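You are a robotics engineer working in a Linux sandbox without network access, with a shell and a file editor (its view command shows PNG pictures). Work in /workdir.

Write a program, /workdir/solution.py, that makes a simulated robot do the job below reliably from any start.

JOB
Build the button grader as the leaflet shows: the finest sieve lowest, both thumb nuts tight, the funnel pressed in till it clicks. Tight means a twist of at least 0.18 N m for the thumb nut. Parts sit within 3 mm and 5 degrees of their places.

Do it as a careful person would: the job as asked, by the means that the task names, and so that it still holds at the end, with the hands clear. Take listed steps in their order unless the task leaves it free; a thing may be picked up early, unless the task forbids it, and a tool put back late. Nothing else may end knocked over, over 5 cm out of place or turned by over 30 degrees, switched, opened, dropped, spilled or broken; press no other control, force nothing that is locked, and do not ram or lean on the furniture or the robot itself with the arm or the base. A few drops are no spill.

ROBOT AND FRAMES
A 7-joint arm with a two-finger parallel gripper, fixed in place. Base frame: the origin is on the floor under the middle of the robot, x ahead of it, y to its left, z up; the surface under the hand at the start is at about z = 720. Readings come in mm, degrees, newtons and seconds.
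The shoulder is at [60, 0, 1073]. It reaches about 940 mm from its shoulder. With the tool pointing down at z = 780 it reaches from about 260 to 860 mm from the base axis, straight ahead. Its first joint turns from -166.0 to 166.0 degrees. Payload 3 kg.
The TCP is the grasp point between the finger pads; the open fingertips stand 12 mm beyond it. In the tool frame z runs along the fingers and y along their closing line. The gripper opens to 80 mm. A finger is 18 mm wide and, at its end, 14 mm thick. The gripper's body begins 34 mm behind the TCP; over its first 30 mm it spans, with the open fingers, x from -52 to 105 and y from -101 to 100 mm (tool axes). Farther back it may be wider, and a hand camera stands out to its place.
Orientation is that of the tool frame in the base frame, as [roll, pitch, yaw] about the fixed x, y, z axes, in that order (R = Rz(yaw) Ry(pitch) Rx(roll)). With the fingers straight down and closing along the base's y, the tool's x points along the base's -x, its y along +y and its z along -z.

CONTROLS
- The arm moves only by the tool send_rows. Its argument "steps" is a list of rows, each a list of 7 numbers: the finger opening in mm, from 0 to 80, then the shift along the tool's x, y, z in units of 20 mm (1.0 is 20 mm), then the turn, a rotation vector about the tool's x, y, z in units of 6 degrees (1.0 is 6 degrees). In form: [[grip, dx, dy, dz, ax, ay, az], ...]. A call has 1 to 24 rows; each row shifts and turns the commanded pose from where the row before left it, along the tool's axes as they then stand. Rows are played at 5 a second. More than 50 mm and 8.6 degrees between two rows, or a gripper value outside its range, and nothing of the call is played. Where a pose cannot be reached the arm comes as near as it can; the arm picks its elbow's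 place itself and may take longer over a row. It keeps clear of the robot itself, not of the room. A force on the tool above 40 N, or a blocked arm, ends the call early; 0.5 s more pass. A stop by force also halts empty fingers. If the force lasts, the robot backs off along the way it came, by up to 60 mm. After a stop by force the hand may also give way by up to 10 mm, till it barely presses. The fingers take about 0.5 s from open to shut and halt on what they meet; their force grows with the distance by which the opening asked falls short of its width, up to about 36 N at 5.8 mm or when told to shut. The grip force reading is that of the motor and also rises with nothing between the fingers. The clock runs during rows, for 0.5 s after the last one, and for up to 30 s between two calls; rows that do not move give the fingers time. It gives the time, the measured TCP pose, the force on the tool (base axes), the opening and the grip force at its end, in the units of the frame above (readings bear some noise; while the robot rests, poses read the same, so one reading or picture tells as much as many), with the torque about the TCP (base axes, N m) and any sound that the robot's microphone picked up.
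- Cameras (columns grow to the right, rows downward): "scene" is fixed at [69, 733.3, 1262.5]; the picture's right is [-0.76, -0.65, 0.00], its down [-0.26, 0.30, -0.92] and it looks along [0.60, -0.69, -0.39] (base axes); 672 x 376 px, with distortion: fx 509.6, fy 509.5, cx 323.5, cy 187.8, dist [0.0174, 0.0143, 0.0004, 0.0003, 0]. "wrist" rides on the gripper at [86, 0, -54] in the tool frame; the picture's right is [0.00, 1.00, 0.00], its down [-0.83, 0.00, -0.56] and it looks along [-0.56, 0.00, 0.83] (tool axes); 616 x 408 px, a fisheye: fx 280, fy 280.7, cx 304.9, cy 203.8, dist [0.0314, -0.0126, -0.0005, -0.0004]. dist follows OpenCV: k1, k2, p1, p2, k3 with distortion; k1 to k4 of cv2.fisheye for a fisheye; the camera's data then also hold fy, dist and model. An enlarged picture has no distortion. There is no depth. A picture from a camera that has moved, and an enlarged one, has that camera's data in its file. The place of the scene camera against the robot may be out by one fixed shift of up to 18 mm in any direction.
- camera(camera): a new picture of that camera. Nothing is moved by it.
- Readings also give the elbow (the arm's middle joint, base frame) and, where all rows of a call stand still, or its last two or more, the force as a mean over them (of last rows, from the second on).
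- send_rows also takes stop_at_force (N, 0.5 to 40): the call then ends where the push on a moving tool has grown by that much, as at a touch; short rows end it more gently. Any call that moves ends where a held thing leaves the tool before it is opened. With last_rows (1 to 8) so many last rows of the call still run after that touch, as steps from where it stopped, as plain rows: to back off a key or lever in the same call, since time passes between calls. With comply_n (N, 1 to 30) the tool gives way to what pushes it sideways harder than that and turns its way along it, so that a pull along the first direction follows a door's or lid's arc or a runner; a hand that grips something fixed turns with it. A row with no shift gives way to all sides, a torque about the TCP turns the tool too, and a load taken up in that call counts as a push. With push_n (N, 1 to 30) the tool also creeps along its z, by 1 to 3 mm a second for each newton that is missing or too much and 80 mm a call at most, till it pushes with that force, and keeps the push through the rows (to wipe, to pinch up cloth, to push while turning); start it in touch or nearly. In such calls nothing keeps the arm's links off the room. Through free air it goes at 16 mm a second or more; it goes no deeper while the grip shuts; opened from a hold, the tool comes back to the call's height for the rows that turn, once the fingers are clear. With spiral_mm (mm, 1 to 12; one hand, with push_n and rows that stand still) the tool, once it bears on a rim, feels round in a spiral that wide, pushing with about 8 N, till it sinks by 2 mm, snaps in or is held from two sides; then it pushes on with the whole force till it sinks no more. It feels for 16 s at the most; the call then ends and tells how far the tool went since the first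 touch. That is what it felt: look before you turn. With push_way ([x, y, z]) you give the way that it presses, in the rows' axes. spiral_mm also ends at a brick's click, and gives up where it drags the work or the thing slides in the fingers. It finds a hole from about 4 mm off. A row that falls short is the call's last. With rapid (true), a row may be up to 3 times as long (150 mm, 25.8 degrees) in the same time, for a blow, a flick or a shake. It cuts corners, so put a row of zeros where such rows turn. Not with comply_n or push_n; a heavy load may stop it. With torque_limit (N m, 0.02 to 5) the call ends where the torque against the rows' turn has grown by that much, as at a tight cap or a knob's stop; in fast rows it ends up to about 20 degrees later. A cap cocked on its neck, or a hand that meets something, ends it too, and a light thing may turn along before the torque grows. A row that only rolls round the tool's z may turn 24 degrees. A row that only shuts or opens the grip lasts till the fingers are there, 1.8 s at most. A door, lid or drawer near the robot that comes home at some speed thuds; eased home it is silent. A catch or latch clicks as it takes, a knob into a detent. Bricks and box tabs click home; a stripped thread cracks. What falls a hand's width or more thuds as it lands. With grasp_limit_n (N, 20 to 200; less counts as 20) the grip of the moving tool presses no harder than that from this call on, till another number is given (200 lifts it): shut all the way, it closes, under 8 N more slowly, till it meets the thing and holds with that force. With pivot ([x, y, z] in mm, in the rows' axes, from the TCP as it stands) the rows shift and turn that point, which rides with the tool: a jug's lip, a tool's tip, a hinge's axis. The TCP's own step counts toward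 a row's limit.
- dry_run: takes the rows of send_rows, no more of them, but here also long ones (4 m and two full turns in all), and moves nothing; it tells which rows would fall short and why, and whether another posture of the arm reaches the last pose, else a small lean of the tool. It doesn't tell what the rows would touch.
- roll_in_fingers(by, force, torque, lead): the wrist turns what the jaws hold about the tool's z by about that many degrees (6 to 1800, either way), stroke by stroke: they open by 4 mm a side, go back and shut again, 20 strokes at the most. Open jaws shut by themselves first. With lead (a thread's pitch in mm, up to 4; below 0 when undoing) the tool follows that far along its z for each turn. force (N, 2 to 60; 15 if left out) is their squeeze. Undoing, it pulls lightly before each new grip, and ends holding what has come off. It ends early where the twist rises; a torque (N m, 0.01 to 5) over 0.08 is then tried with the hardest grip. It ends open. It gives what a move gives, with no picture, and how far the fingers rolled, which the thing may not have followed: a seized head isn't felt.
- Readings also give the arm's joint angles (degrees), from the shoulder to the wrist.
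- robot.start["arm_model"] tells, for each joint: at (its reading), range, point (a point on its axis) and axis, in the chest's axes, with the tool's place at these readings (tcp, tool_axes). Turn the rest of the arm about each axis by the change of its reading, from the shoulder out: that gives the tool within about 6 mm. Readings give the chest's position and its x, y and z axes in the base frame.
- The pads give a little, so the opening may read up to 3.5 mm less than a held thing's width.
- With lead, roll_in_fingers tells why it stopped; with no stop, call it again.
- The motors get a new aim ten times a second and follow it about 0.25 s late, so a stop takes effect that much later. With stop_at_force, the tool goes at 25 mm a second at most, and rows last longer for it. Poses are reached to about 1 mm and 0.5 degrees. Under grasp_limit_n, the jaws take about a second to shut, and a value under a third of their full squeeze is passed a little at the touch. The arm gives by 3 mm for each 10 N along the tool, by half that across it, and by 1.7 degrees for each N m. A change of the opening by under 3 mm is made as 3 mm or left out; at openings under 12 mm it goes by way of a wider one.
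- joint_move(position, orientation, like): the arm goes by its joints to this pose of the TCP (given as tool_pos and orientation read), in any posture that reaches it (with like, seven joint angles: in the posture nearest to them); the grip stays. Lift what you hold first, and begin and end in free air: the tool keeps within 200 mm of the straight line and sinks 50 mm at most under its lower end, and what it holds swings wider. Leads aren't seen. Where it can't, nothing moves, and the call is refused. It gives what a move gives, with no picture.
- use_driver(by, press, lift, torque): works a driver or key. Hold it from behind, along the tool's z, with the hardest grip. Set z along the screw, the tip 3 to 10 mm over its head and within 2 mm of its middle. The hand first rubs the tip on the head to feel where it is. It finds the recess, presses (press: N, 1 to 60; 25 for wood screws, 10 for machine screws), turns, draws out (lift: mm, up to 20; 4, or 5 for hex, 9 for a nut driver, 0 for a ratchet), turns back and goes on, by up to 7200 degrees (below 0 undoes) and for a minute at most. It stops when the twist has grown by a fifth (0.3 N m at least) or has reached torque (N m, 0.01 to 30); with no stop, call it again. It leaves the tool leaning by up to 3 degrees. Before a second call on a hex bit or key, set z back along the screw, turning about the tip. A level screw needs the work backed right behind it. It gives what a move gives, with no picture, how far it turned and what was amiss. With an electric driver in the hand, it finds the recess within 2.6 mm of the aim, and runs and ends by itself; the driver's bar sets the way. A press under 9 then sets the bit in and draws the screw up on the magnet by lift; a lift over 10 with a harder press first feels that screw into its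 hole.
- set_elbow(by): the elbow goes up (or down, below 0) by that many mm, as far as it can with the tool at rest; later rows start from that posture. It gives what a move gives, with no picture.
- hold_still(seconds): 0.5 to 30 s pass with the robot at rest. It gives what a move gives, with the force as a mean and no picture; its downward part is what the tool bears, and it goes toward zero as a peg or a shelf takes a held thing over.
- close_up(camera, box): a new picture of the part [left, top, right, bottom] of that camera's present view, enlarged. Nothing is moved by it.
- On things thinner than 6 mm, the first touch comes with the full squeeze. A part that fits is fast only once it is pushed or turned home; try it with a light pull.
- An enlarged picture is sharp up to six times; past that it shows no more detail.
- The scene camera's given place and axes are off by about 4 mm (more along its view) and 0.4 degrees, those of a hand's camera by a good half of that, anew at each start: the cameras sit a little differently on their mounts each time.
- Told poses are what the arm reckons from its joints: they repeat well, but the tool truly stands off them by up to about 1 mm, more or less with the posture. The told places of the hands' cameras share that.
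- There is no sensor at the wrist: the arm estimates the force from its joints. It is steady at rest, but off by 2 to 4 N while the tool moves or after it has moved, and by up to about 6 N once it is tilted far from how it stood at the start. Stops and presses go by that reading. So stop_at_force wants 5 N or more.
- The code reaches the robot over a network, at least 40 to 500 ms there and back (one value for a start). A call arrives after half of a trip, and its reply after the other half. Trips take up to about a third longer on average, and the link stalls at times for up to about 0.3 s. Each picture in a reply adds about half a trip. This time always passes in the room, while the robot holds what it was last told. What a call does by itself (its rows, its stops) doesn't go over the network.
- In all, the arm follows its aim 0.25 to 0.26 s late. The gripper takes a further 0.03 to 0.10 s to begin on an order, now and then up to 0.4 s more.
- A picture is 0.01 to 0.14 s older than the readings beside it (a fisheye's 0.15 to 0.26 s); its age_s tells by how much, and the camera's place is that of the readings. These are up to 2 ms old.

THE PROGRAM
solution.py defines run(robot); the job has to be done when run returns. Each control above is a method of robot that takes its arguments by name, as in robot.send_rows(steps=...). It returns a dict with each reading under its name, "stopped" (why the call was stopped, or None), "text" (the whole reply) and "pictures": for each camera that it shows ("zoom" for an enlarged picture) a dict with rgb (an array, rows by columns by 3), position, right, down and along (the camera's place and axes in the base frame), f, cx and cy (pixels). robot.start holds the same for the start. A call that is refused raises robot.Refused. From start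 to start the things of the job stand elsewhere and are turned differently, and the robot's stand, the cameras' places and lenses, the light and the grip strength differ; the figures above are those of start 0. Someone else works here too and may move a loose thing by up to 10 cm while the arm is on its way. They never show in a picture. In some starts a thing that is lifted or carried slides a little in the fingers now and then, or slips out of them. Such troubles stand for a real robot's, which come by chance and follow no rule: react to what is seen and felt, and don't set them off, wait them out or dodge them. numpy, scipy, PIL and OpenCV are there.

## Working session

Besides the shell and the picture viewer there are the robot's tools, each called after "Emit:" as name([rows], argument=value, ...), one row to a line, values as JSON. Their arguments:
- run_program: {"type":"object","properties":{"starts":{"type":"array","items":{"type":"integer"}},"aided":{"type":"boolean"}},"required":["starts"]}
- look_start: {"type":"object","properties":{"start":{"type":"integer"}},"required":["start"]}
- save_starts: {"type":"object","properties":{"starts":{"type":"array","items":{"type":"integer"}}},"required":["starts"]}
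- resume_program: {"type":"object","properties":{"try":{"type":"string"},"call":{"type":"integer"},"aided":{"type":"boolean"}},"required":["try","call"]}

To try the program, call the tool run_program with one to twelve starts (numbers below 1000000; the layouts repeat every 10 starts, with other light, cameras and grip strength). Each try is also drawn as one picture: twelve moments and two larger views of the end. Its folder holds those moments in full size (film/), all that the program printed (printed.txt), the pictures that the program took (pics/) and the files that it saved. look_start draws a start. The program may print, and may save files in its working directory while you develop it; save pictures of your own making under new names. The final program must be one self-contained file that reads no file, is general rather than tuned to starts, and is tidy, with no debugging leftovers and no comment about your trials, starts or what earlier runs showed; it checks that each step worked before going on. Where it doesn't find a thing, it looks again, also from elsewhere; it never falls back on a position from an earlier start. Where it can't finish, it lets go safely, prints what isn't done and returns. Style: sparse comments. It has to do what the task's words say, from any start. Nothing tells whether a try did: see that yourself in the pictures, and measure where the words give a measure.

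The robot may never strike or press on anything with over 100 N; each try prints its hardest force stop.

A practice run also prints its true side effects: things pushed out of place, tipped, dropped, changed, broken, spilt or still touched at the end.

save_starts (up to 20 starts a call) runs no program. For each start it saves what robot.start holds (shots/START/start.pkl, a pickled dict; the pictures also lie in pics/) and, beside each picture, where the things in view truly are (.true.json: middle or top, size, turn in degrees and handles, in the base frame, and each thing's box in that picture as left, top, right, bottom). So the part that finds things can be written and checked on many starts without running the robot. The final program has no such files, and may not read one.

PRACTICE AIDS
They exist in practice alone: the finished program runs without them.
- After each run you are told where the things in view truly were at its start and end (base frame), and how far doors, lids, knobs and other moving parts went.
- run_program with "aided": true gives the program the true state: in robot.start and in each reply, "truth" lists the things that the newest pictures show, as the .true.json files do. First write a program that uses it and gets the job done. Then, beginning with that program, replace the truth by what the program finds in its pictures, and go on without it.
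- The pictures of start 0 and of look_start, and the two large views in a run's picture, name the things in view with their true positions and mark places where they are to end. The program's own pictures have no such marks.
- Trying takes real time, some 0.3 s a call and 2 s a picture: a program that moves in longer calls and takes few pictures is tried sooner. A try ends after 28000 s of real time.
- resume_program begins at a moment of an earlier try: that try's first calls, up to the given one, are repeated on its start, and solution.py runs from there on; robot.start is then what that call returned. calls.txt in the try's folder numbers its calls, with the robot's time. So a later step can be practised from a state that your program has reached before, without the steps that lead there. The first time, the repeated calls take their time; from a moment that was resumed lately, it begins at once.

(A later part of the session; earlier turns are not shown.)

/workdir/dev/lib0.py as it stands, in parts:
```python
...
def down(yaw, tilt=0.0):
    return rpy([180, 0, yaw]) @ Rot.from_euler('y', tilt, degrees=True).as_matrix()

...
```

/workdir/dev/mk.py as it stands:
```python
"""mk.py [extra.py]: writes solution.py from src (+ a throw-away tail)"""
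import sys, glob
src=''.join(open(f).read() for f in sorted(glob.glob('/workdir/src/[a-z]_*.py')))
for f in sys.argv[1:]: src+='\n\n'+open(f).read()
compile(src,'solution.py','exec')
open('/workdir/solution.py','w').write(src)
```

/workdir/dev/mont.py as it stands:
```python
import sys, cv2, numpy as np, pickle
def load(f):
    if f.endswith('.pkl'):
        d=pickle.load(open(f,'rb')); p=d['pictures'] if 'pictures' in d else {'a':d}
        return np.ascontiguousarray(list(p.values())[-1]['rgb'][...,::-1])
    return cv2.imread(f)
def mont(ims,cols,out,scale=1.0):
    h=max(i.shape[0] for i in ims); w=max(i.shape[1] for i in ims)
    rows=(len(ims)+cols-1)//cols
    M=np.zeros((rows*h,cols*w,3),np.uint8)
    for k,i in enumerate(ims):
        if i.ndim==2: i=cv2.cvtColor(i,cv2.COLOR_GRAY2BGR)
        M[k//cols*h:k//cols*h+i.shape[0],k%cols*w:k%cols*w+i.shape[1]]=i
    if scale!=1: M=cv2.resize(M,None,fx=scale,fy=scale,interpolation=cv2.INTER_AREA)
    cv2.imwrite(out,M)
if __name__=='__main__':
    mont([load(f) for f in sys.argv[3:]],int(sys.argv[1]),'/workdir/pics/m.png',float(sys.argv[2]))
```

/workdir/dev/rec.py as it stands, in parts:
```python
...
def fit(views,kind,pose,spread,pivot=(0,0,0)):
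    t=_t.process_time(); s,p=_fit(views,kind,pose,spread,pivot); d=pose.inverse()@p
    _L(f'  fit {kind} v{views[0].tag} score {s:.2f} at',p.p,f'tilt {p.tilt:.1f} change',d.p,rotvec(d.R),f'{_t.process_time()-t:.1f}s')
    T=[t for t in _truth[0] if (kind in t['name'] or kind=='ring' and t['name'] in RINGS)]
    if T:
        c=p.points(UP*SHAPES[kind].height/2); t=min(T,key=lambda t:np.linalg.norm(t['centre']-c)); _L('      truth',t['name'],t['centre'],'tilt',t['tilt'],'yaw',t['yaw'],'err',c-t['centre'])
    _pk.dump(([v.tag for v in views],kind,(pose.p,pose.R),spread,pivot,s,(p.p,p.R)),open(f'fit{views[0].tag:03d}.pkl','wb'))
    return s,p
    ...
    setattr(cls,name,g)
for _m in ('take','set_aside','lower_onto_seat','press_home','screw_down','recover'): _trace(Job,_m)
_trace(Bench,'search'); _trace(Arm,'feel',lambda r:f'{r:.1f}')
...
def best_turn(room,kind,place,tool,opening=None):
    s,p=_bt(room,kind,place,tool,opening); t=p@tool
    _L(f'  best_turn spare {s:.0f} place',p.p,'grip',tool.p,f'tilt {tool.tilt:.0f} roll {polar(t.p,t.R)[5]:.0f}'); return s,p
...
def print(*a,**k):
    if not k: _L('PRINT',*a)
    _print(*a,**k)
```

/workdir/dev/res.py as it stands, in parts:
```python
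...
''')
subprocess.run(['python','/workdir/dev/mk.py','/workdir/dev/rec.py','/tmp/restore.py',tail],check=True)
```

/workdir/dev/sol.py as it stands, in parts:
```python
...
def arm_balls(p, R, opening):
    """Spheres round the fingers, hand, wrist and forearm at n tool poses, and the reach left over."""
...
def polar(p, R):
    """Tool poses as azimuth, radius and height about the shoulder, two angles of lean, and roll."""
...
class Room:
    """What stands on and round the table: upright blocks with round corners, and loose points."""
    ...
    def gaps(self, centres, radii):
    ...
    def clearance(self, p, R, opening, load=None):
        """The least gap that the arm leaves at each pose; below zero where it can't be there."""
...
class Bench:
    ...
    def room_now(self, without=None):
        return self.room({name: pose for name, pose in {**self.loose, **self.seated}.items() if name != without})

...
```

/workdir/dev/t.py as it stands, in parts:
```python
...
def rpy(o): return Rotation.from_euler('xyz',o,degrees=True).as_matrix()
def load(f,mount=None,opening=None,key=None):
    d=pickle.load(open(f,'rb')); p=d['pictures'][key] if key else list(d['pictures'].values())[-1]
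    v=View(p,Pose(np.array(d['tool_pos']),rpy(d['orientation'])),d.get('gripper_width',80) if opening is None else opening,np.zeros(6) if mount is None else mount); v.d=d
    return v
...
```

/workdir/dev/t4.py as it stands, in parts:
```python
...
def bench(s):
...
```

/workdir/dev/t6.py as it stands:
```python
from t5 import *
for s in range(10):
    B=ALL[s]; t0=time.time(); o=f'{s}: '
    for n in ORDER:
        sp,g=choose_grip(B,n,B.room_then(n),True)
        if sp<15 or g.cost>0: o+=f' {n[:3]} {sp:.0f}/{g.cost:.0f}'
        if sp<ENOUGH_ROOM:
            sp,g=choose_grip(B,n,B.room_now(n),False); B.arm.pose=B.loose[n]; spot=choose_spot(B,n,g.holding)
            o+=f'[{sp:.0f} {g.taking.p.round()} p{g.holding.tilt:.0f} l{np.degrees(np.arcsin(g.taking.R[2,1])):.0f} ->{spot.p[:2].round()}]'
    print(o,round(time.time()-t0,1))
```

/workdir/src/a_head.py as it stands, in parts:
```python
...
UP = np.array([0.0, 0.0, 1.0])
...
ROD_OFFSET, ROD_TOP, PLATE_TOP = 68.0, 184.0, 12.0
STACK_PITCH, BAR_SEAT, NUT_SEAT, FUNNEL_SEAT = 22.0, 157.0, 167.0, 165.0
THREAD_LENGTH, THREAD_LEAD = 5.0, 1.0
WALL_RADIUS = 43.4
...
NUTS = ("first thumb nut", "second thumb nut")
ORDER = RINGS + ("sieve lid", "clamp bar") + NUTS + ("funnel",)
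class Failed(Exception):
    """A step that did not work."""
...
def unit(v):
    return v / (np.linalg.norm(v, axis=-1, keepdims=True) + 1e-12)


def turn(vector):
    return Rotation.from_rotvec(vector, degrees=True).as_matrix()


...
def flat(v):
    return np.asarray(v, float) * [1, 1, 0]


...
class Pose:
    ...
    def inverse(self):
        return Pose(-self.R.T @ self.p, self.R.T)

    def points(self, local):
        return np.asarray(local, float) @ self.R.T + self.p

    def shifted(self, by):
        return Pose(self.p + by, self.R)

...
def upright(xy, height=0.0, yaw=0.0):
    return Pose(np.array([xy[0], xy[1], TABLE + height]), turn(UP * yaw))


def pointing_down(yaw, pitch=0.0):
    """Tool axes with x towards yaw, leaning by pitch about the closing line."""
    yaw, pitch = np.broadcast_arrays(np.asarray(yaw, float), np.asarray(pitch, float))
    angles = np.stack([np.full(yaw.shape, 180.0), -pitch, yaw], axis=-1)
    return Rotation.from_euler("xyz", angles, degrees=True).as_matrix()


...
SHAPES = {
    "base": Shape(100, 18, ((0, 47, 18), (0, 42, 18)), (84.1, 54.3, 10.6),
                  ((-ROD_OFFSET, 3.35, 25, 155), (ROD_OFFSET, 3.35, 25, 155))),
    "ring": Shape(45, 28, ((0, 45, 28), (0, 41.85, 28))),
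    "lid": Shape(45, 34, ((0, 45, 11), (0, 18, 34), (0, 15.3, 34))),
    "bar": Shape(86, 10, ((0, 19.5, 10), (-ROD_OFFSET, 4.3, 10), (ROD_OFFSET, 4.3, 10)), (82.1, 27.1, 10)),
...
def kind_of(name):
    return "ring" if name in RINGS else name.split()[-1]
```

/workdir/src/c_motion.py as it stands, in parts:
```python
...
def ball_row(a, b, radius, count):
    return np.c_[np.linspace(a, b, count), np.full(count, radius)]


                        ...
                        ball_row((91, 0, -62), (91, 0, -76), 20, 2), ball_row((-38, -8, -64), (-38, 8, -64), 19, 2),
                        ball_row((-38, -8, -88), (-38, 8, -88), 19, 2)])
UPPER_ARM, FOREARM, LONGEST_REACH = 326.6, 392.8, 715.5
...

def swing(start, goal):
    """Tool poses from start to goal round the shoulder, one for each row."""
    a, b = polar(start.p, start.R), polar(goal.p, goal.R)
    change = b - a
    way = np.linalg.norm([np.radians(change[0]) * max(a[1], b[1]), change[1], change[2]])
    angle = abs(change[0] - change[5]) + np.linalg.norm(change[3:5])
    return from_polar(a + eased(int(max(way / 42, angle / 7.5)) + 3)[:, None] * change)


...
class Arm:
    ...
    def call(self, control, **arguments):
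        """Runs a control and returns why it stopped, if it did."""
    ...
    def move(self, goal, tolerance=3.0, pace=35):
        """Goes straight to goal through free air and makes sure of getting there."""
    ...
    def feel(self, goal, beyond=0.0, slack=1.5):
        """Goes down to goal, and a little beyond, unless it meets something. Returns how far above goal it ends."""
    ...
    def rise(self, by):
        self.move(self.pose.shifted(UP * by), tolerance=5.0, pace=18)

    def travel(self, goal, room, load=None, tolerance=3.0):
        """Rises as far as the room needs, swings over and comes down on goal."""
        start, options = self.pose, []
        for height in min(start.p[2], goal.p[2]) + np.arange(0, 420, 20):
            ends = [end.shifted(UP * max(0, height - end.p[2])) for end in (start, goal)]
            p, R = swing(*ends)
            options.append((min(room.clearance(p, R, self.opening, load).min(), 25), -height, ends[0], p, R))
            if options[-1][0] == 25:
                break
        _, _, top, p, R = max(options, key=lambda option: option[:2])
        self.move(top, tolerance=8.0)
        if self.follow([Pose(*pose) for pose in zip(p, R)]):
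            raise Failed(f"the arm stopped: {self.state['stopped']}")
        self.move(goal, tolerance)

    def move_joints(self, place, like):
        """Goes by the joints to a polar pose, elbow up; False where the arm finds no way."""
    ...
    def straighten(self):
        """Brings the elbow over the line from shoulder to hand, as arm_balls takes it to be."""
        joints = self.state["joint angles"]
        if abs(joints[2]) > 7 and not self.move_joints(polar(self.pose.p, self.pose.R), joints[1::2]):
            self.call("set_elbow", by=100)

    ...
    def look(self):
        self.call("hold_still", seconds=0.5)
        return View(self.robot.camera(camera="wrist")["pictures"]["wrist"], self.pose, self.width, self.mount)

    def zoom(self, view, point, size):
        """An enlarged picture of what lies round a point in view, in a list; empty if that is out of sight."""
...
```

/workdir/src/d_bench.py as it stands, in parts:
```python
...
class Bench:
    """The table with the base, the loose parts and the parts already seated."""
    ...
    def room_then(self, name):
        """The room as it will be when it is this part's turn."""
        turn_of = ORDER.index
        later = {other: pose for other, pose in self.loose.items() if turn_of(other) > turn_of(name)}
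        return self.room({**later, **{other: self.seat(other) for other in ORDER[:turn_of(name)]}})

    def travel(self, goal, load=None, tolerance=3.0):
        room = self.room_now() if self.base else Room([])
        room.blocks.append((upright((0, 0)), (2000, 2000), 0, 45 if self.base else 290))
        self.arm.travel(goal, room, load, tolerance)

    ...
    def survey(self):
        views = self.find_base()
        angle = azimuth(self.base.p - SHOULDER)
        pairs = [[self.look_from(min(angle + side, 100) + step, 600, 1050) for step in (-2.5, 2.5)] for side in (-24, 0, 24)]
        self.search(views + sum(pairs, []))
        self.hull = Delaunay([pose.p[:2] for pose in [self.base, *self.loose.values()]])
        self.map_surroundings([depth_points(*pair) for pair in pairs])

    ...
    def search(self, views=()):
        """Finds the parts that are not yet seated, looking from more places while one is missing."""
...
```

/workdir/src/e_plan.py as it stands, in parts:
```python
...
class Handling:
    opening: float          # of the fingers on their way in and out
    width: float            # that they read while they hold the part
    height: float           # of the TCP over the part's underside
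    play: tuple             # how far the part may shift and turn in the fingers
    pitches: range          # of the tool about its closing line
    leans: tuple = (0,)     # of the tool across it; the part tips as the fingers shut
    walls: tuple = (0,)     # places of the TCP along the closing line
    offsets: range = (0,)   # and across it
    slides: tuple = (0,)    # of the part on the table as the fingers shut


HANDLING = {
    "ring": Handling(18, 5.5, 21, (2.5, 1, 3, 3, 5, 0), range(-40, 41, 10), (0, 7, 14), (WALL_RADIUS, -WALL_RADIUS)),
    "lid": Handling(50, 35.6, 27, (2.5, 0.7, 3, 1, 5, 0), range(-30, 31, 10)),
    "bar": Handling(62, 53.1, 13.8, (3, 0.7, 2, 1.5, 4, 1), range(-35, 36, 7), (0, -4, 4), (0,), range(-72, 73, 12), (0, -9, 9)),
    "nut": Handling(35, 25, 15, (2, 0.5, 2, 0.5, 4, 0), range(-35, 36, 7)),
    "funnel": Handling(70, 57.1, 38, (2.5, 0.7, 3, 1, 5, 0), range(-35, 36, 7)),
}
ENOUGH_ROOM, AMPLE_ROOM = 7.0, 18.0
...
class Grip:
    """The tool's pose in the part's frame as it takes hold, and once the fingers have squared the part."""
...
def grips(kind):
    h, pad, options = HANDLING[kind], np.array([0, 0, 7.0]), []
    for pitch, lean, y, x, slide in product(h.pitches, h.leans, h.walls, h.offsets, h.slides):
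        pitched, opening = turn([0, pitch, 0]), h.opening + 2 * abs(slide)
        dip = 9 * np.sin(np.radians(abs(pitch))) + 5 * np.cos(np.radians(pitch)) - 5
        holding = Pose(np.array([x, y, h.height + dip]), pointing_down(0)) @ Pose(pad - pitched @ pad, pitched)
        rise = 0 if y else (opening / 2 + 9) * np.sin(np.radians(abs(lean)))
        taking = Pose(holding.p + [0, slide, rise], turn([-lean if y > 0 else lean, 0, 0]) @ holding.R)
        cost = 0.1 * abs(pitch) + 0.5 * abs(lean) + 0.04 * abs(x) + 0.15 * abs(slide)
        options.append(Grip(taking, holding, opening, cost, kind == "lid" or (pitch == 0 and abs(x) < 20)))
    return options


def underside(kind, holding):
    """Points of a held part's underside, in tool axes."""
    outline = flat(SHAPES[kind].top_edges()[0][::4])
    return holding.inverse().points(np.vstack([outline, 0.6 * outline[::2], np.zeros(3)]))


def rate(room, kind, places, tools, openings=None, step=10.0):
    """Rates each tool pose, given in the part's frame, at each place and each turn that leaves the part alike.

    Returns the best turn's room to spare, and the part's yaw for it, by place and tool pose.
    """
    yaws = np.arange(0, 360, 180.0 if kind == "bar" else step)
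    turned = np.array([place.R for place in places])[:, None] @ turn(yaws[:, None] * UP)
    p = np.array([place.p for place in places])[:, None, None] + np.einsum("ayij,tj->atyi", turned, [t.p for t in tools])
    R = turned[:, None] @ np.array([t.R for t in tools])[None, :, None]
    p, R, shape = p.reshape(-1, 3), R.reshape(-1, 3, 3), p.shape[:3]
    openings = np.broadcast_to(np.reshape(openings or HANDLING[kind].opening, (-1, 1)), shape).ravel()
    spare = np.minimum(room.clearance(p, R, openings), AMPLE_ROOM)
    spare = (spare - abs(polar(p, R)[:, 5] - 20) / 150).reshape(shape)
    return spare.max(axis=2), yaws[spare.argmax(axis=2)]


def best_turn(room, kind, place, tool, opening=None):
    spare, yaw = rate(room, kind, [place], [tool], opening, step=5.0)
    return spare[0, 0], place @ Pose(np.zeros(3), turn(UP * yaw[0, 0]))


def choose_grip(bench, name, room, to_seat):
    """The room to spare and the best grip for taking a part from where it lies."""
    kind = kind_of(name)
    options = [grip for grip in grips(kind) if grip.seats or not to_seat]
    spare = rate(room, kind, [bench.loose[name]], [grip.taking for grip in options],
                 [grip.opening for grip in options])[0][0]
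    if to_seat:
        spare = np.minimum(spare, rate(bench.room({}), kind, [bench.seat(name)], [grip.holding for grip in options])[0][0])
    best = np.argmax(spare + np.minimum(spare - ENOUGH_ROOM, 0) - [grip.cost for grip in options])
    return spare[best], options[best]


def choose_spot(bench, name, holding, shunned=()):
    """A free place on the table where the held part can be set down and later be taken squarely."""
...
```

```bash
cd /workdir && sed -n '/take funnel/,/set_elbow/p' runs/022_start12/log.txt | grep send_rows | cut -c1-140; ls runs/022_start12/film runs/022_start14/film | tr '\n' ' '; python dev/mont.py 2 1.0 runs/022_start12/v089.pkl runs/022_start12/v091.pkl $(ls runs/022_start14/film/* | sed -n '4p;5p;7p;9p')
```

```text
    854.4 send_rows 2 {} [644.1, 227.8, 961.4] [-179.9, 0.4, -178.2] F [0.9, 0.1, -0.4] w 70.3 0.0 
    858.8 send_rows 18 {} [664.8, 44.2, 920.3] [180.0, 34.9, -100.2] F [-0.6, 0.2, -0.4] w 70.3 0.1 
    860.5 send_rows 5 {} [664.3, 44.5, 821.5] [180.0, 34.9, -100.2] F [-0.5, -1.1, -0.1] w 70.3 0.1 
    864.9 send_rows 1 {} [667.1, 46.2, 790.1] [-179.8, 35.4, -99.5] F [-0.4, 0.1, -0.4] w 70.3 0.0 
    865.8 send_rows 1 {} [666.7, 46.6, 788.3] [179.8, 34.7, -100.4] F [0.8, 0.1, -0.6] w 70.3 0.1 
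    867.6 send_rows 4 {'stop_at_force': 7} [667.7, 46.0, 760.3] [-179.7, 34.9, -100.0] F [-0.8, -0.8, 0.9] w 70.3 0.0 
    868.9 send_rows 2 {} [667.6, 46.0, 760.3] [-179.7, 34.9, -100.1] F [-0.9, -0.8, 0.7] w 56.5 28.0 
    870.5 send_rows 4 {} [667.7, 46.0, 819.7] [-179.8, 34.9, -100.1] F [-0.9, -0.6, -1.7] w 56.5 27.8 
    874.9 send_rows 7 {} [668.0, 45.9, 982.4] [-179.8, 35.2, -99.8] F [-0.7, -0.2, -2.0] w 56.5 27.9 
    880.1 send_rows 22 {} [632.7, -39.9, 980.9] [-179.8, 35.1, 165.1] F [-0.3, 0.7, -1.0] w 56.5 27.4 
    882.6 send_rows 8 {} [632.3, -38.1, 801.9] [179.8, 34.9, 164.7] F [-0.4, 0.7, 0.4] w 56.5 28.0 
runs/022_start12/film: 00_0s.png 01_29s.png 02_92s.png 03_130s.png 04_163s.png 05_205s.png 06_255s.png 07_319s.png 08_395s.png 09_594s.png 10_754s.png 11_897s.png  runs/022_start14/film: 00_0s.png 01_19s.png 02_48s.png 03_91s.png 04_109s.png 05_136s.png 06_167s.png 07_222s.png 08_275s.png 09_327s.png 10_412s.png 11_473s.png 
```

View /workdir/pics/m.png

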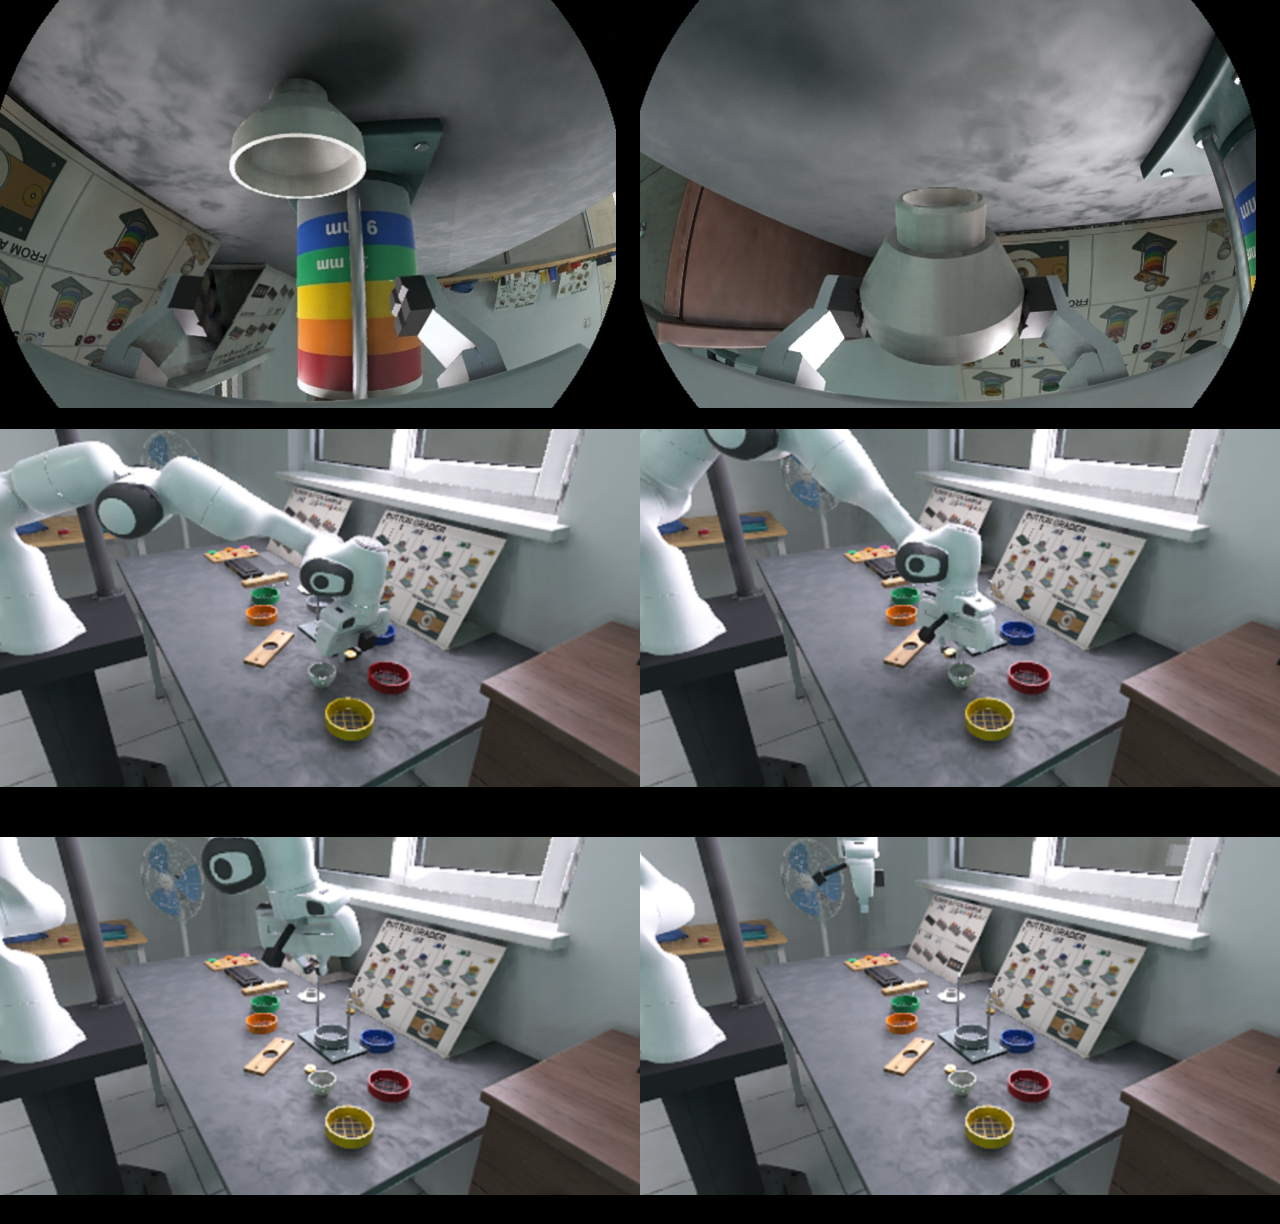

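```bash
cd /workdir/dev && grep -h "passed its limit" ../runs/022_start{14,24,10,19}/log.txt | grep send_rows | cut -c1-110; grep -B3 -A2 "passed its limit" ../runs/022_start10/log.txt | cut -c1-140; cat > t8.py <<'E'
from t import *
for p,o in (([504.6,731.7,833.6],[-162.1,-38.5,68.7]),):
    T=Pose(np.array(p),rpy(o))
    for dz in (0,3,6,10): print(T.inverse().points([[458,645,904+dz]]))
    c,r,s=arm_balls(T.p[None],T.R[None],18)
    room=Room([(upright((458,645)),(0,0),3.4,184)])
    g=room.gaps(c,r)[0]; i=np.argsort(g)[:5]; print(g[i],T.inverse().points(c[0,i]),r[i],s)
d=pickle.load(open('../shots/4/start.pkl','rb')); print(d['arm_model'])
E
python t8.py
```

```text
    159.6 send_rows 7 {} [504.6, 731.7, 833.6] [-162.1, -38.5, 68.7] F [1.4, -0.3, -0.1] w 18.5 0.0 ['stopped 
    253.5 send_rows 6 {} [505.9, 730.9, 825.9] [-161.3, -35.4, 67.6] F [0.5, -0.4, 0.8] w 18.5 0.2 ['stopped i
    302.4 send_rows 6 {} [501.8, 731.3, 835.4] [-161.8, -38.8, 68.7] F [-0.3, 0.8, 0.4] w 18.5 0.1 ['stopped i
    398.2 send_rows 6 {} [501.7, 730.1, 834.7] [-162.2, -38.3, 68.8] F [0.9, -1.2, 2.3] w 18.5 0.0 ['stopped i
    448.3 send_rows 6 {} [504.6, 731.6, 830.4] [-161.6, -37.2, 68.3] F [0.7, 0.5, 1.5] w 18.5 0.0 ['stopped in
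    444.1 send_rows 6 {} [499.9, 729.7, 834.6] [-161.7, -38.2, 68.5] F [3.0, 2.8, -0.5] w 17.8 0.0 ['stopped i
    543.3 send_rows 6 {} [502.4, 728.2, 825.3] [-161.3, -34.5, 67.8] F [1.5, 1.8, -1.7] w 17.8 0.1 ['stopped i
    932.4 send_rows 8 {'push_n': 22} [694.3, 109.3, 922.6] [-179.8, -0.2, 170.0] F [-1.5, -2.3, 1.7] w 57.0 28
    903.1 send_rows 1 {} [696.9, 276.2, 924.6] [180.0, -0.7, -175.3] F [-1.0, -0.1, 1.2] w 26.7 28.6 ['stopped
 -> feel 0.7
press_home 
    930.9 send_rows 8 {'push_n': 15} [694.9, 109.6, 922.9] [-179.9, -0.2, 170.0] F [-4.3, -1.6, 15.2] w 57.0 29.4 
    932.4 send_rows 8 {'push_n': 22} [694.3, 109.3, 922.6] [-179.8, -0.2, 170.0] F [-1.5, -2.3, 1.7] w 57.0 28.8 ['heard: snap', 'stopped in
    933.8 send_rows 2 {} [694.1, 109.2, 922.5] [-179.9, 0.0, 170.0] F [1.6, -1.3, 1.0] w 70.1 0.0 
    935.2 send_rows 4 {} [694.6, 109.4, 981.6] [-179.9, 0.0, 170.0] F [1.4, -0.8, -1.6] w 70.1 0.1 
[[ -32.64  -46.97 -106.64]]
[[ -30.77  -47.7  -108.88]]
[[ -28.9   -48.42 -111.11]]
[[ -26.41  -49.38 -114.09]]
[ 8.2   9.43 11.87 12.07 14.86] [[   0.    -38.75  -90.  ]
 [   0.    -59.38  -90.  ]
 [   0.      0.   -135.  ]
 [ -38.     -8.    -88.  ]
 [ -38.     -8.    -64.  ]] [26. 26. 49. 19. 19.] [26.78]
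{'at': [52.02, -20.11, 1.15, 128.78, 0.41, 71.35, 52.96], 'range': [[-164.0, 164.0], [-99.0, 99.0], [-164.0, 164.0], [6.0, 174.0], [-164.0, 164.0], [-33.0, 179.0], [-209.0, 119.0]], 'point': [[60.0, 0.0, 0.0], [60.0, 0.0, 0.0], [-6.9, -85.7, 296.7], [39.5, -23.6, 325.1], [274.0, 288.3, 280.3], [274.0, 288.3, 280.3], [327.0, 358.5, 173.3]], 'axis': [[0.0, 0.0, 1.0], [-0.7882, 0.6154, 0.0], [-0.2116, -0.271, 0.939], [-0.7996, 0.6004, -0.0069], [0.5706, 0.7562, -0.3202], [-0.7983, 0.6023, -0.0001], [-0.0002, -0.0004, -1.0]], 'slides': [False, False, False, False, False, False, False], 'tcp': [327.0, 358.4, 73.3], 'tool_axes': [[-1.0, -0.0001, 0.0002], [-0.0001, 1.0, -0.0004], [-0.0002, -0.0004, -1.0]]}
```

```bash
cd /workdir && python - <<'E'
s=open('src/a_head.py').read()
s=s.replace("22.0, 157.0, 167.0, 165.0","22.0, 156.5, 166.5, 165.0").replace("THREAD_LENGTH, THREAD_LEAD = 5.0, 1.0","THREAD_LENGTH, THREAD_LEAD = 5.5, 1.0")
open('src/a_head.py','w').write(s)
s=open('src/c_motion.py').read()
s=s.replace('''                        ball_row((-38, -8, -88), (-38, 8, -88), 19, 2)])''','''                        ball_row((-38, -8, -88), (-38, 8, -88), 19, 2), ball_row((-15, -56, -96), (-15, 56, -96), 18, 7),
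                        ball_row((15, -56, -96), (15, 56, -96), 18, 7)])''')
s=s.replace("def swing(start, goal):","def swing(start, goal, pace=42):").replace("way / 42, angle / 7.5","way / pace, angle / pace * 5.6")
s=s.replace("p, R = swing(*ends)","p, R = swing(*ends, pace=42 if load is None else 28)")
open('src/c_motion.py','w').write(s)
s=open('src/e_plan.py').read()
s=s.replace("    height: float           # of the TCP over the part's underside\n","    heights: tuple          # of the TCP over the part's underside, the surest first\n")
s=s.replace("Handling(18, 5.5, 21,","Handling(18, 5.5, (21, 31),").replace("Handling(50, 35.6, 27,","Handling(50, 36, (27, 35),").replace("53.1, 13.8,","53.1, (13.8,),").replace("25, 15,","25, (15,),").replace("57.1, 38,","57, (38,),")
s=s.replace("for pitch, lean, y, x, slide in product(h.pitches,","for z, pitch, lean, y, x, slide in product(h.heights, h.pitches,")
s=s.replace("np.array([x, y, h.height + dip])","np.array([x, y, z + dip])")
s=s.replace("+ 0.15 * abs(slide)","+ 0.15 * abs(slide) + 0.4 * (z - h.heights[0])")
s=s.replace('''        options.append(Grip(taking, holding, opening, cost, kind == "lid" or (pitch == 0 and abs(x) < 20)))''','''        seats = kind == "lid" or (pitch == 0 and abs(x) < 20 and z == h.heights[0])
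        options.append(Grip(taking, holding, opening, cost, seats))''')
s=s.replace('''def choose_grip(''','''def headroom(room, kind, place):
    """How far a part stays from tall things when it is lifted straight up."""
    return room.gaps(place.points(underside(kind, Pose(np.zeros(3)))) + UP * 70, 0).min()


def choose_grip(''')
s=s.replace("    return spare[best], options[best]","    return min(spare[best], headroom(room, kind, bench.loose[name]) + 2), options[best]")
open('src/e_plan.py','w').write(s)
E
cd dev && python t6.py | cut -c1-330
```

```text
0:  cla -9/4[11 [35.  9. 18.] p7 l-4 ->[ 605. -192.]] fir -12/0[12 [ 1. -0. 16.] p7 l0 ->[701. 288.]] sec -0/0[18 [-1. -0. 16.] p7 l0 ->[ 797. -120.]] 5.2
1:  yel 18/4 red 18/4 cla -4/4[14 [-13.   9.  18.] p7 l4 ->[580. -50.]] 1.6
2:  sie 18/2 cla -9/4[13 [-69.  -0.  16.] p21 l0 ->[469. 249.]] sec -18/0[6 [ 1. -0. 16.] p7 l0 ->[541.  33.]] fun -20/0[17 [-2. -0. 40.] p14 l0 ->[637. -15.]] 5.9
3:  sie 18/1 cla -6/2[15 [38. -0. 18.] p14 l4 ->[612. 333.]] 1.9
4:  blu -17/4[-0 [-4. 43. 24.] p40 l7 ->[449. 526.]] red 15/4 fir -20/0[10 [-1. -0. 16.] p7 l0 ->[473. 526.]] sec -99/0[17 [-2. -0. 17.] p14 l0 ->[185. 622.]] 6.0
5:  cla -24/4[10 [10. -0. 18.] p14 l4 ->[419. 511.]] 1.6
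6:  yel 18/4 sie 18/1 cla -10/4[9 [-63.   9.  20.] p28 l4 ->[602. 221.]] sec -9/0[17 [ 0.  0. 15.] p0 l0 ->[362. 581.]] 2.8
7:  red 9/7 cla 0/4[18 [72.  0. 14.] p0 l0 ->[581. 543.]] fir -99/0[18 [ 2. -0. 17.] p14 l0 ->[557. 615.]] 2.8
8:  red 15/0 cla -26/2[9 [45.  9. 20.] p21 l4 ->[519. 504.]] 2.0
9:  sie 18/2 cla -25/2[8 [-14.  -0.  16.] p14 l0 ->[495. 266.]] sec 7/0[12 [ 0.  0. 15.] p0 l0 ->[783. -22.]] 3.4
```

```bash
cd /workdir/dev && cat > t9.py <<'E'
from t4 import *
B=bench(4); name='blue sieve'; room=B.room_now(name); P=B.loose[name]; print(P.p,B.base.p)
rng=np.random.default_rng(0)
def ev(X):
    yaw,pitch,lean,z,sg=X.T; pad=np.array([0,0,7.]); sg=np.sign(sg)
    Rp=turn(np.c_[0*yaw,pitch,0*yaw]); dip=9*np.sin(np.radians(abs(pitch)))+5*np.cos(np.radians(pitch))-5
    D=pointing_down(0); p=np.c_[0*yaw,sg*43.4,z+dip]+(pad-Rp@pad)@D.T
    R=turn(np.c_[-lean*sg,0*yaw,0*yaw])@D@Rp; Y=turn(yaw[:,None]*UP)
    p=P.p+np.einsum('nij,nj->ni',Y,p); R=Y@R
    return room.clearance(p,R,18),p,R
for zmax,ll,pm in ((21,(0,14),40),(32,(0,14),40),(32,(0,25),40),(32,(-15,25),55),(32,(0,35),55)):
    X=np.c_[rng.uniform(0,360,40000),rng.uniform(-pm,pm,40000),rng.uniform(*ll,40000),np.full(40000,zmax),rng.choice([-1,1],40000)]
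    s=np.concatenate([ev(x)[0] for x in np.split(X,10)]); print(zmax,ll,pm)
    for i in np.argsort(-s)[:3]:
        _,p,R=ev(X[i:i+1]); c,r,sp=arm_balls(p,R,18); g=room.gaps(c,r)[0]; j=g.argmin()
        print('  ',s[i].round(1),X[i].round(),p[0].round(),'roll',polar(p,R)[0,5].round(),'reach',sp.round(),'ball',j,Pose(p[0],R[0]).inverse().points(c[0,j]).round(),r[j])
E
python t9.py
```

```text
[459.09 743.25 720.  ] [389.72 645.13 720.  ]
21 (0, 14) 40
   2.2 [78. 32. 13. 21. -1.] [501. 731. 744.] roll -195.0 reach [3.] ball 81 [ -36.  -92. -207.] 51.5
   1.8 [81. 34. 11. 21. -1.] [501. 733. 744.] roll -199.0 reach [3.] ball 75 [   0.    0. -135.] 49.0
   1.8 [81. 39.  7. 21.  1.] [416. 746. 744.] roll -199.0 reach [49.] ball 62 [-15.  56. -96.] 18.0
32 (0, 14) 40
   5.2 [310.  -7.   0.  32.  -1.] [426. 715. 753.] roll -67.0 reach [1.] ball 74 [  -0.    0. -158.] 49.0
   5.0 [137.   3.   1.  32.   1.] [430. 711. 752.] roll 106.0 reach [0.] ball 82 [  41. -101. -207.] 51.5
   4.1 [81. 34. 12. 32. -1.] [501. 733. 755.] roll -198.0 reach [4.] ball 81 [ -28.  -95. -207.] 51.5
32 (0, 25) 40
   6.4 [353.  21.  15.  32.  -1.] [452. 700. 754.] roll -110.0 reach [47.] ball 2 [-4. 18.  7.] 5.0
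   6.3 [310.  -6.   1.  32.  -1.] [426. 715. 753.] roll -67.0 reach [2.] ball 48 [ 63.   0. -85.] 10.0
   5.5 [351.  18.  16.  32.  -1.] [450. 701. 754.] roll -107.0 reach [48.] ball 2 [-4. 18.  7.] 5.0
32 (-15, 25) 55
   6.0 [347.  18.  17.  32.  -1.] [447. 701. 754.] roll -103.0 reach [48.] ball 2 [-4. 18.  7.] 5.0
   5.7 [69. 24. 18. 32. -1.] [499. 725. 755.] roll -186.0 reach [2.] ball 80 [ -66.  -64. -207.] 51.5
   5.6 [74. 32. 19. 32. -1.] [500. 728. 755.] roll -190.0 reach [6.] ball 81 [ -39.  -91. -207.] 51.5
32 (0, 35) 55
   6.0 [349.  18.  17.  32.  -1.] [449. 701. 754.] roll -106.0 reach [49.] ball 2 [-5. 18.  7.] 5.0
   5.7 [68. 24. 19. 32. -1.] [498. 724. 755.] roll -185.0 reach [2.] ball 81 [ -58.  -80. -207.] 51.5
   5.3 [346.  15.  18.  32.  -1.] [447. 702. 754.] roll -103.0 reach [49.] ball 2 [-4. 18.  7.] 5.0
```

```bash
cd /workdir && python - <<'E'
s=open('src/e_plan.py').read()
s=s.replace("def rate(room, kind, places, tools, openings=None, step=10.0):","def rate(room, kind, places, tools, openings=None, step=4.0):")
s=s.replace("opening, step=5.0)","opening, step=2.0)")
s=s.replace("spare + np.minimum(spare - ENOUGH_ROOM, 0)","spare + 3 * np.minimum(spare - ENOUGH_ROOM, 0)")
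s=s.replace("(0, 7, 14), (WALL","(0, 8, 16), (WALL")
open('src/e_plan.py','w').write(s)
E
cat > src/f_job.py <<'E'


# ---------------------------------------------------------------- the job

HOVER, GOOD_FIT = 60.0, 0.4
SNUG, TIGHT = 0.2, 0.3
APPROACH = {"ring": 20, "lid": 20, "bar": 40, "nut": 19, "funnel": 25}


class Job:
    def __init__(self, robot):
        self.arm = Arm(robot)
        self.bench = Bench(self.arm)
        self.held = self.holding = None
        self.tight = set()

    def sight(self, name, expected, spread, pivot=(0, 0, 0)):
        """Measures a part near where it is expected; None where it isn't there."""
        shape = SHAPES[kind_of(name)]
        views = [self.arm.look()]
        views += self.arm.zoom(views[0], expected.points(UP * shape.height), 2 * shape.radius + 35)
        score, pose = fit(views, kind_of(name), expected, spread, pivot)
        return pose if score > GOOD_FIT else None

    def take(self, name, to_seat):
        arm, bench, kind = self.arm, self.bench, kind_of(name)
        for attempt in range(3):
            room, planned = bench.room_now(without=name), bench.loose[name]
            grip = choose_grip(bench, name, room, to_seat)[1]
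            spare, place = best_turn(room, kind, planned, grip.taking, grip.opening)
            if spare < -2:
                raise Failed("there is no room for the hand")
            arm.grip(grip.opening)
            hover = (place @ grip.taking).shifted(UP * HOVER)
            bench.travel(hover, careful=spare < 12)
            place = self.sight(name, place, (3, 3, 0, 0, 0, 2 * (kind == "bar")))
            if place is None:
                raise Failed("it is not where it was")
            bench.loose[name] = place
            if np.linalg.norm(place.p - planned.p) < max(4, spare - 4):
                break
        tool = place @ grip.taking
        arm.move(tool.shifted(UP * 28), tolerance=1.0, pace=10)
        if arm.feel(tool) > 3.5:
            raise Failed("the hand met something on its way down")
        arm.grip(0)
        if abs(arm.width - HANDLING[kind].width) > 3:
            raise Failed("the fingers missed it")
        self.held, self.holding = name, grip.holding
        del bench.loose[name]
        arm.rise(HOVER)
        if headroom(room, kind, place) < 5:
            arm.move(arm.pose.shifted(15 * unit(flat(place.p - bench.base.p))), pace=8)

    def measure_hold(self):
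        """Finds how the part really sits in the fingers."""
        handling = HANDLING[kind_of(self.held)]
        if abs(self.arm.width - handling.width) > 3:
            raise Failed("it slipped out of the fingers")
        pose = self.sight(self.held, self.arm.pose @ self.holding.inverse(), handling.play, self.holding.points(UP * 6))
        if pose is None:
            raise Failed("it can't be made out in the fingers")
        self.holding = pose.inverse() @ self.arm.pose

    def carry_over(self, place, height, room):
        """Brings the held part level and centred over a place; returns the tool's pose for setting it down."""
        arm, kind = self.arm, kind_of(self.held)
        spare, place = best_turn(room, kind, place, self.holding)
        self.bench.travel((place @ self.holding).shifted(UP * (height + 15)), underside(kind, self.holding), spare < 12)
        self.measure_hold()
        tool = place @ self.holding
        arm.move(tool.shifted(UP * height), tolerance=0.6)
        return tool

    def let_go(self):
        self.arm.grip(HANDLING[kind_of(self.held)].opening)
        self.held = None
        self.arm.rise(HOVER)

    def set_aside(self):
        name, shunned = self.held, []
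        for attempt in range(3):
            spot = choose_spot(self.bench, name, self.holding, shunned)
            if self.arm.feel(self.carry_over(spot, 25, self.bench.room_now()), beyond=4) < 3.5:
                break
            shunned.append(spot)
            self.arm.rise(HOVER)
        lying = self.arm.pose @ self.holding.inverse()
        self.bench.loose[name] = upright(lying.p, 0, lying.yaw)
        self.let_go()

    def lower_onto_seat(self):
        seat, height = self.bench.seat(self.held), APPROACH[kind_of(self.held)]
        if self.held in NUTS:
            seat = seat.shifted(UP * THREAD_LENGTH)
        for attempt in range(3):
            tool = self.carry_over(seat, height, self.bench.room(self.bench.loose))
            if self.arm.feel(tool, beyond=4, slack=2.5) < 2.5:
                return
            self.arm.call("send_rows", steps=[[0] * 7] * 4, push_n=8, spiral_mm=3)
            if self.arm.feel(tool, beyond=4, slack=2.5) < 2.5:
                return
            self.arm.rise(height)
        raise Failed("it does not go onto its seat")

    def press_home(self):
        clicks = self.arm.clicks
        for force in (14, 18, 22, 26, 30):
            self.arm.call("send_rows", steps=[[0] * 7] * 8, push_n=force)
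            if self.arm.clicks > clicks:
                return
        raise Failed("it does not click")

    def turn_nut(self, name, by, torque):
        """Turns a nut down its rod; True where it takes that torque."""
        arm, bench = self.arm, self.bench
        nut = bench.seated[name]
        if self.held is None:
            arm.move(Pose(nut.p + UP * 16.5, pointing_down(arm.pose.yaw)), tolerance=1.0, pace=15)
        stopped = arm.call("roll_in_fingers", by=by, force=20, torque=torque, lead=THREAD_LEAD)
        arm.opening, self.held = arm.width, None
        height = max(nut.p[2] - THREAD_LEAD * arm.state["fingers rolled"] / 360, bench.seat(name).p[2])
        bench.seated[name] = nut.shifted(UP * (height - nut.p[2]))
        return "torque" in (stopped or "")

    def run_down(self, name):
        """Screws a nut down to the bar and no farther: one nut alone would tip it."""
        self.bench.seated[name] = self.bench.seat(name).shifted(UP * THREAD_LENGTH)
        for half in range(2):
            if self.turn_nut(name, 180 * THREAD_LENGTH / THREAD_LEAD, SNUG):
                break
        self.arm.rise(HOVER)

    def tighten(self):
        arm, bench = self.arm, self.bench
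        for name in NUTS[::-1] * 6:
            if name not in self.tight:
                square = Pose(UP * 16.5, pointing_down(0))
                place = best_turn(bench.room({}), "nut", bench.seated[name], square)[1]
                bench.travel((place @ square).shifted(UP * 45))
                # Near their limit the fingers may slip on a tight nut, which then still takes the lesser torque.
                if self.turn_nut(name, 200, SNUG) and (self.turn_nut(name, 90, TIGHT) or self.turn_nut(name, 90, SNUG)):
                    self.tight.add(name)
                arm.rise(45)

    def install(self, name):
        self.take(name, to_seat=True)
        self.lower_onto_seat()
        if name == "funnel":
            self.press_home()
        if name in NUTS:
            self.run_down(name)
        else:
            self.let_go()
        seat = self.bench.seat(name)
        pose = self.sight(name, seat, (1.5, 1.5, 2.5, 2.5, 2.5, 1 * (name == "clamp bar")))
        self.bench.seated[name] = seat

    def bring_in(self, current):
        """Moves parts that can't be taken squarely where they lie, before the growing stack shuts them in."""
        bench = self.bench
        for name in [name for name in ORDER if name in bench.loose]:
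            then = bench.room_then(name)
            square = choose_grip(bench, name, then, True)[0]
            if square >= ENOUGH_ROOM:
                continue
            now, later = (choose_grip(bench, name, room, False)[0] for room in (bench.room_now(without=name), then))
            if now > square + 1 if name == current else now > max(later + 2, ENOUGH_ROOM):
                self.take(name, to_seat=False)
                self.set_aside()

    def recover(self):
        if self.held and abs(self.arm.width - HANDLING[kind_of(self.held)].width) < 3:
            self.arm.rise(HOVER)
            self.set_aside()
        self.held = None
        self.arm.rise(HOVER)
        self.bench.search()

    def build(self):
        self.bench.survey()
        for name in ORDER:
            for attempt in range(5):
                try:
                    if name not in self.bench.loose:
                        raise Failed("it is nowhere to be seen")
                    self.bring_in(name)
                    self.install(name)
                    break
                except Failed as trouble:
                    print(f"{name}: {trouble}")
                    self.recover()
            else:
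                return
            if name == NUTS[-1]:
                self.tighten()


def run(robot):
    job = Job(robot)
    try:
        job.build()
    except Failed as trouble:
        print(trouble)
    left = [name for name in ORDER if name not in job.bench.seated] + [f"tighten {n}" for n in NUTS if n not in job.tight]
    print("Not done: " + ", ".join(left) if left else "The grader is built.")
E
python - <<'E'
s=open('/workdir/src/d_bench.py').read()
s=s.replace('''    def travel(self, goal, load=None, tolerance=3.0):
''','''    def travel(self, goal, load=None, careful=False):
''').replace("self.arm.travel(goal, room, load, tolerance)","self.arm.travel(goal, room, load, careful)")
open('/workdir/src/d_bench.py','w').write(s)
s=open('/workdir/src/c_motion.py').read()
s=s.replace("def travel(self, goal, room, load=None, tolerance=3.0):","def travel(self, goal, room, load=None, careful=False):")
s=s.replace('''        self.move(goal, tolerance)

    def move_joints''','''        if careful:
            self.straighten()
            if self.feel(goal, slack=4.0) > 4:
                raise Failed("the hand met something on its way down")
        self.move(goal)
        self.straighten()

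    def move_joints''')
open('/workdir/src/c_motion.py','w').write(s)
s=open('/workdir/dev/rec.py').read()
s=s.replace("'screw_down',","'run_down','tighten',")
open('/workdir/dev/rec.py','w').write(s)
E
cd dev && python t6.py | cut -c1-330; grep -h -A1 "joint_move" ../runs/022_start*/log.txt | grep -c set_elbow;  grep -h "joint_move" ../runs/022_start*/log.txt | wc -l
```

```text
0:  cla -9/4[11 [35.  9. 18.] p7 l-4 ->[ 605. -192.]] fir -12/0[12 [ 1. -0. 16.] p7 l0 ->[701. 288.]] sec -0/0[18 [-1. -0. 16.] p7 l0 ->[ 797. -120.]] 7.3
1:  yel 18/4 red 18/4 cla -4/4[14 [-13.   9.  18.] p7 l4 ->[580. -50.]] 2.6
2:  sie 18/2 cla -9/4[13 [-69.  -0.  16.] p21 l0 ->[469. 249.]] sec -18/0[7 [ 1. -0. 16.] p7 l0 ->[541.  33.]] fun -20/0[17 [-2. -0. 40.] p14 l0 ->[637. -15.]] 7.7
3:  sie 18/1 cla -6/2[15 [38. -0. 18.] p14 l4 ->[612. 333.]] 2.9
4:  blu -11/8[4 [ -2. -43.  33.] p20 l-16 ->[449. 526.]] red 17/4 fir -20/0[11 [-1. -0. 16.] p7 l0 ->[473. 526.]] sec -99/0[17 [-2. -0. 17.] p14 l0 ->[185. 622.]] 9.3
5:  cla -24/4[10 [10. -0. 18.] p14 l4 ->[419. 511.]] 2.7
6:  yel 18/4 sie 18/1 cla -10/4[9 [-63.   9.  20.] p28 l4 ->[602. 221.]] sec -9/0[18 [ 0.  0. 15.] p0 l0 ->[362. 581.]] 4.0
7:  red 15/8 cla 0/4[18 [72.  0. 14.] p0 l0 ->[581. 543.]] fir -99/0[18 [ 2. -0. 17.] p14 l0 ->[557. 615.]] 3.8
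8:  red 15/0 cla -26/2[9 [45.  9. 20.] p21 l4 ->[519. 504.]] 2.9
9:  sie 18/2 cla -25/2[8 [-14.  -0.  16.] p14 l0 ->[495. 266.]] sec 7/0[12 [ 0.  0. 15.] p0 l0 ->[783. -22.]] 4.5
3
146
```

```bash
cd /workdir && python dev/mk.py dev/rec.py
```

```text
(no output)
```

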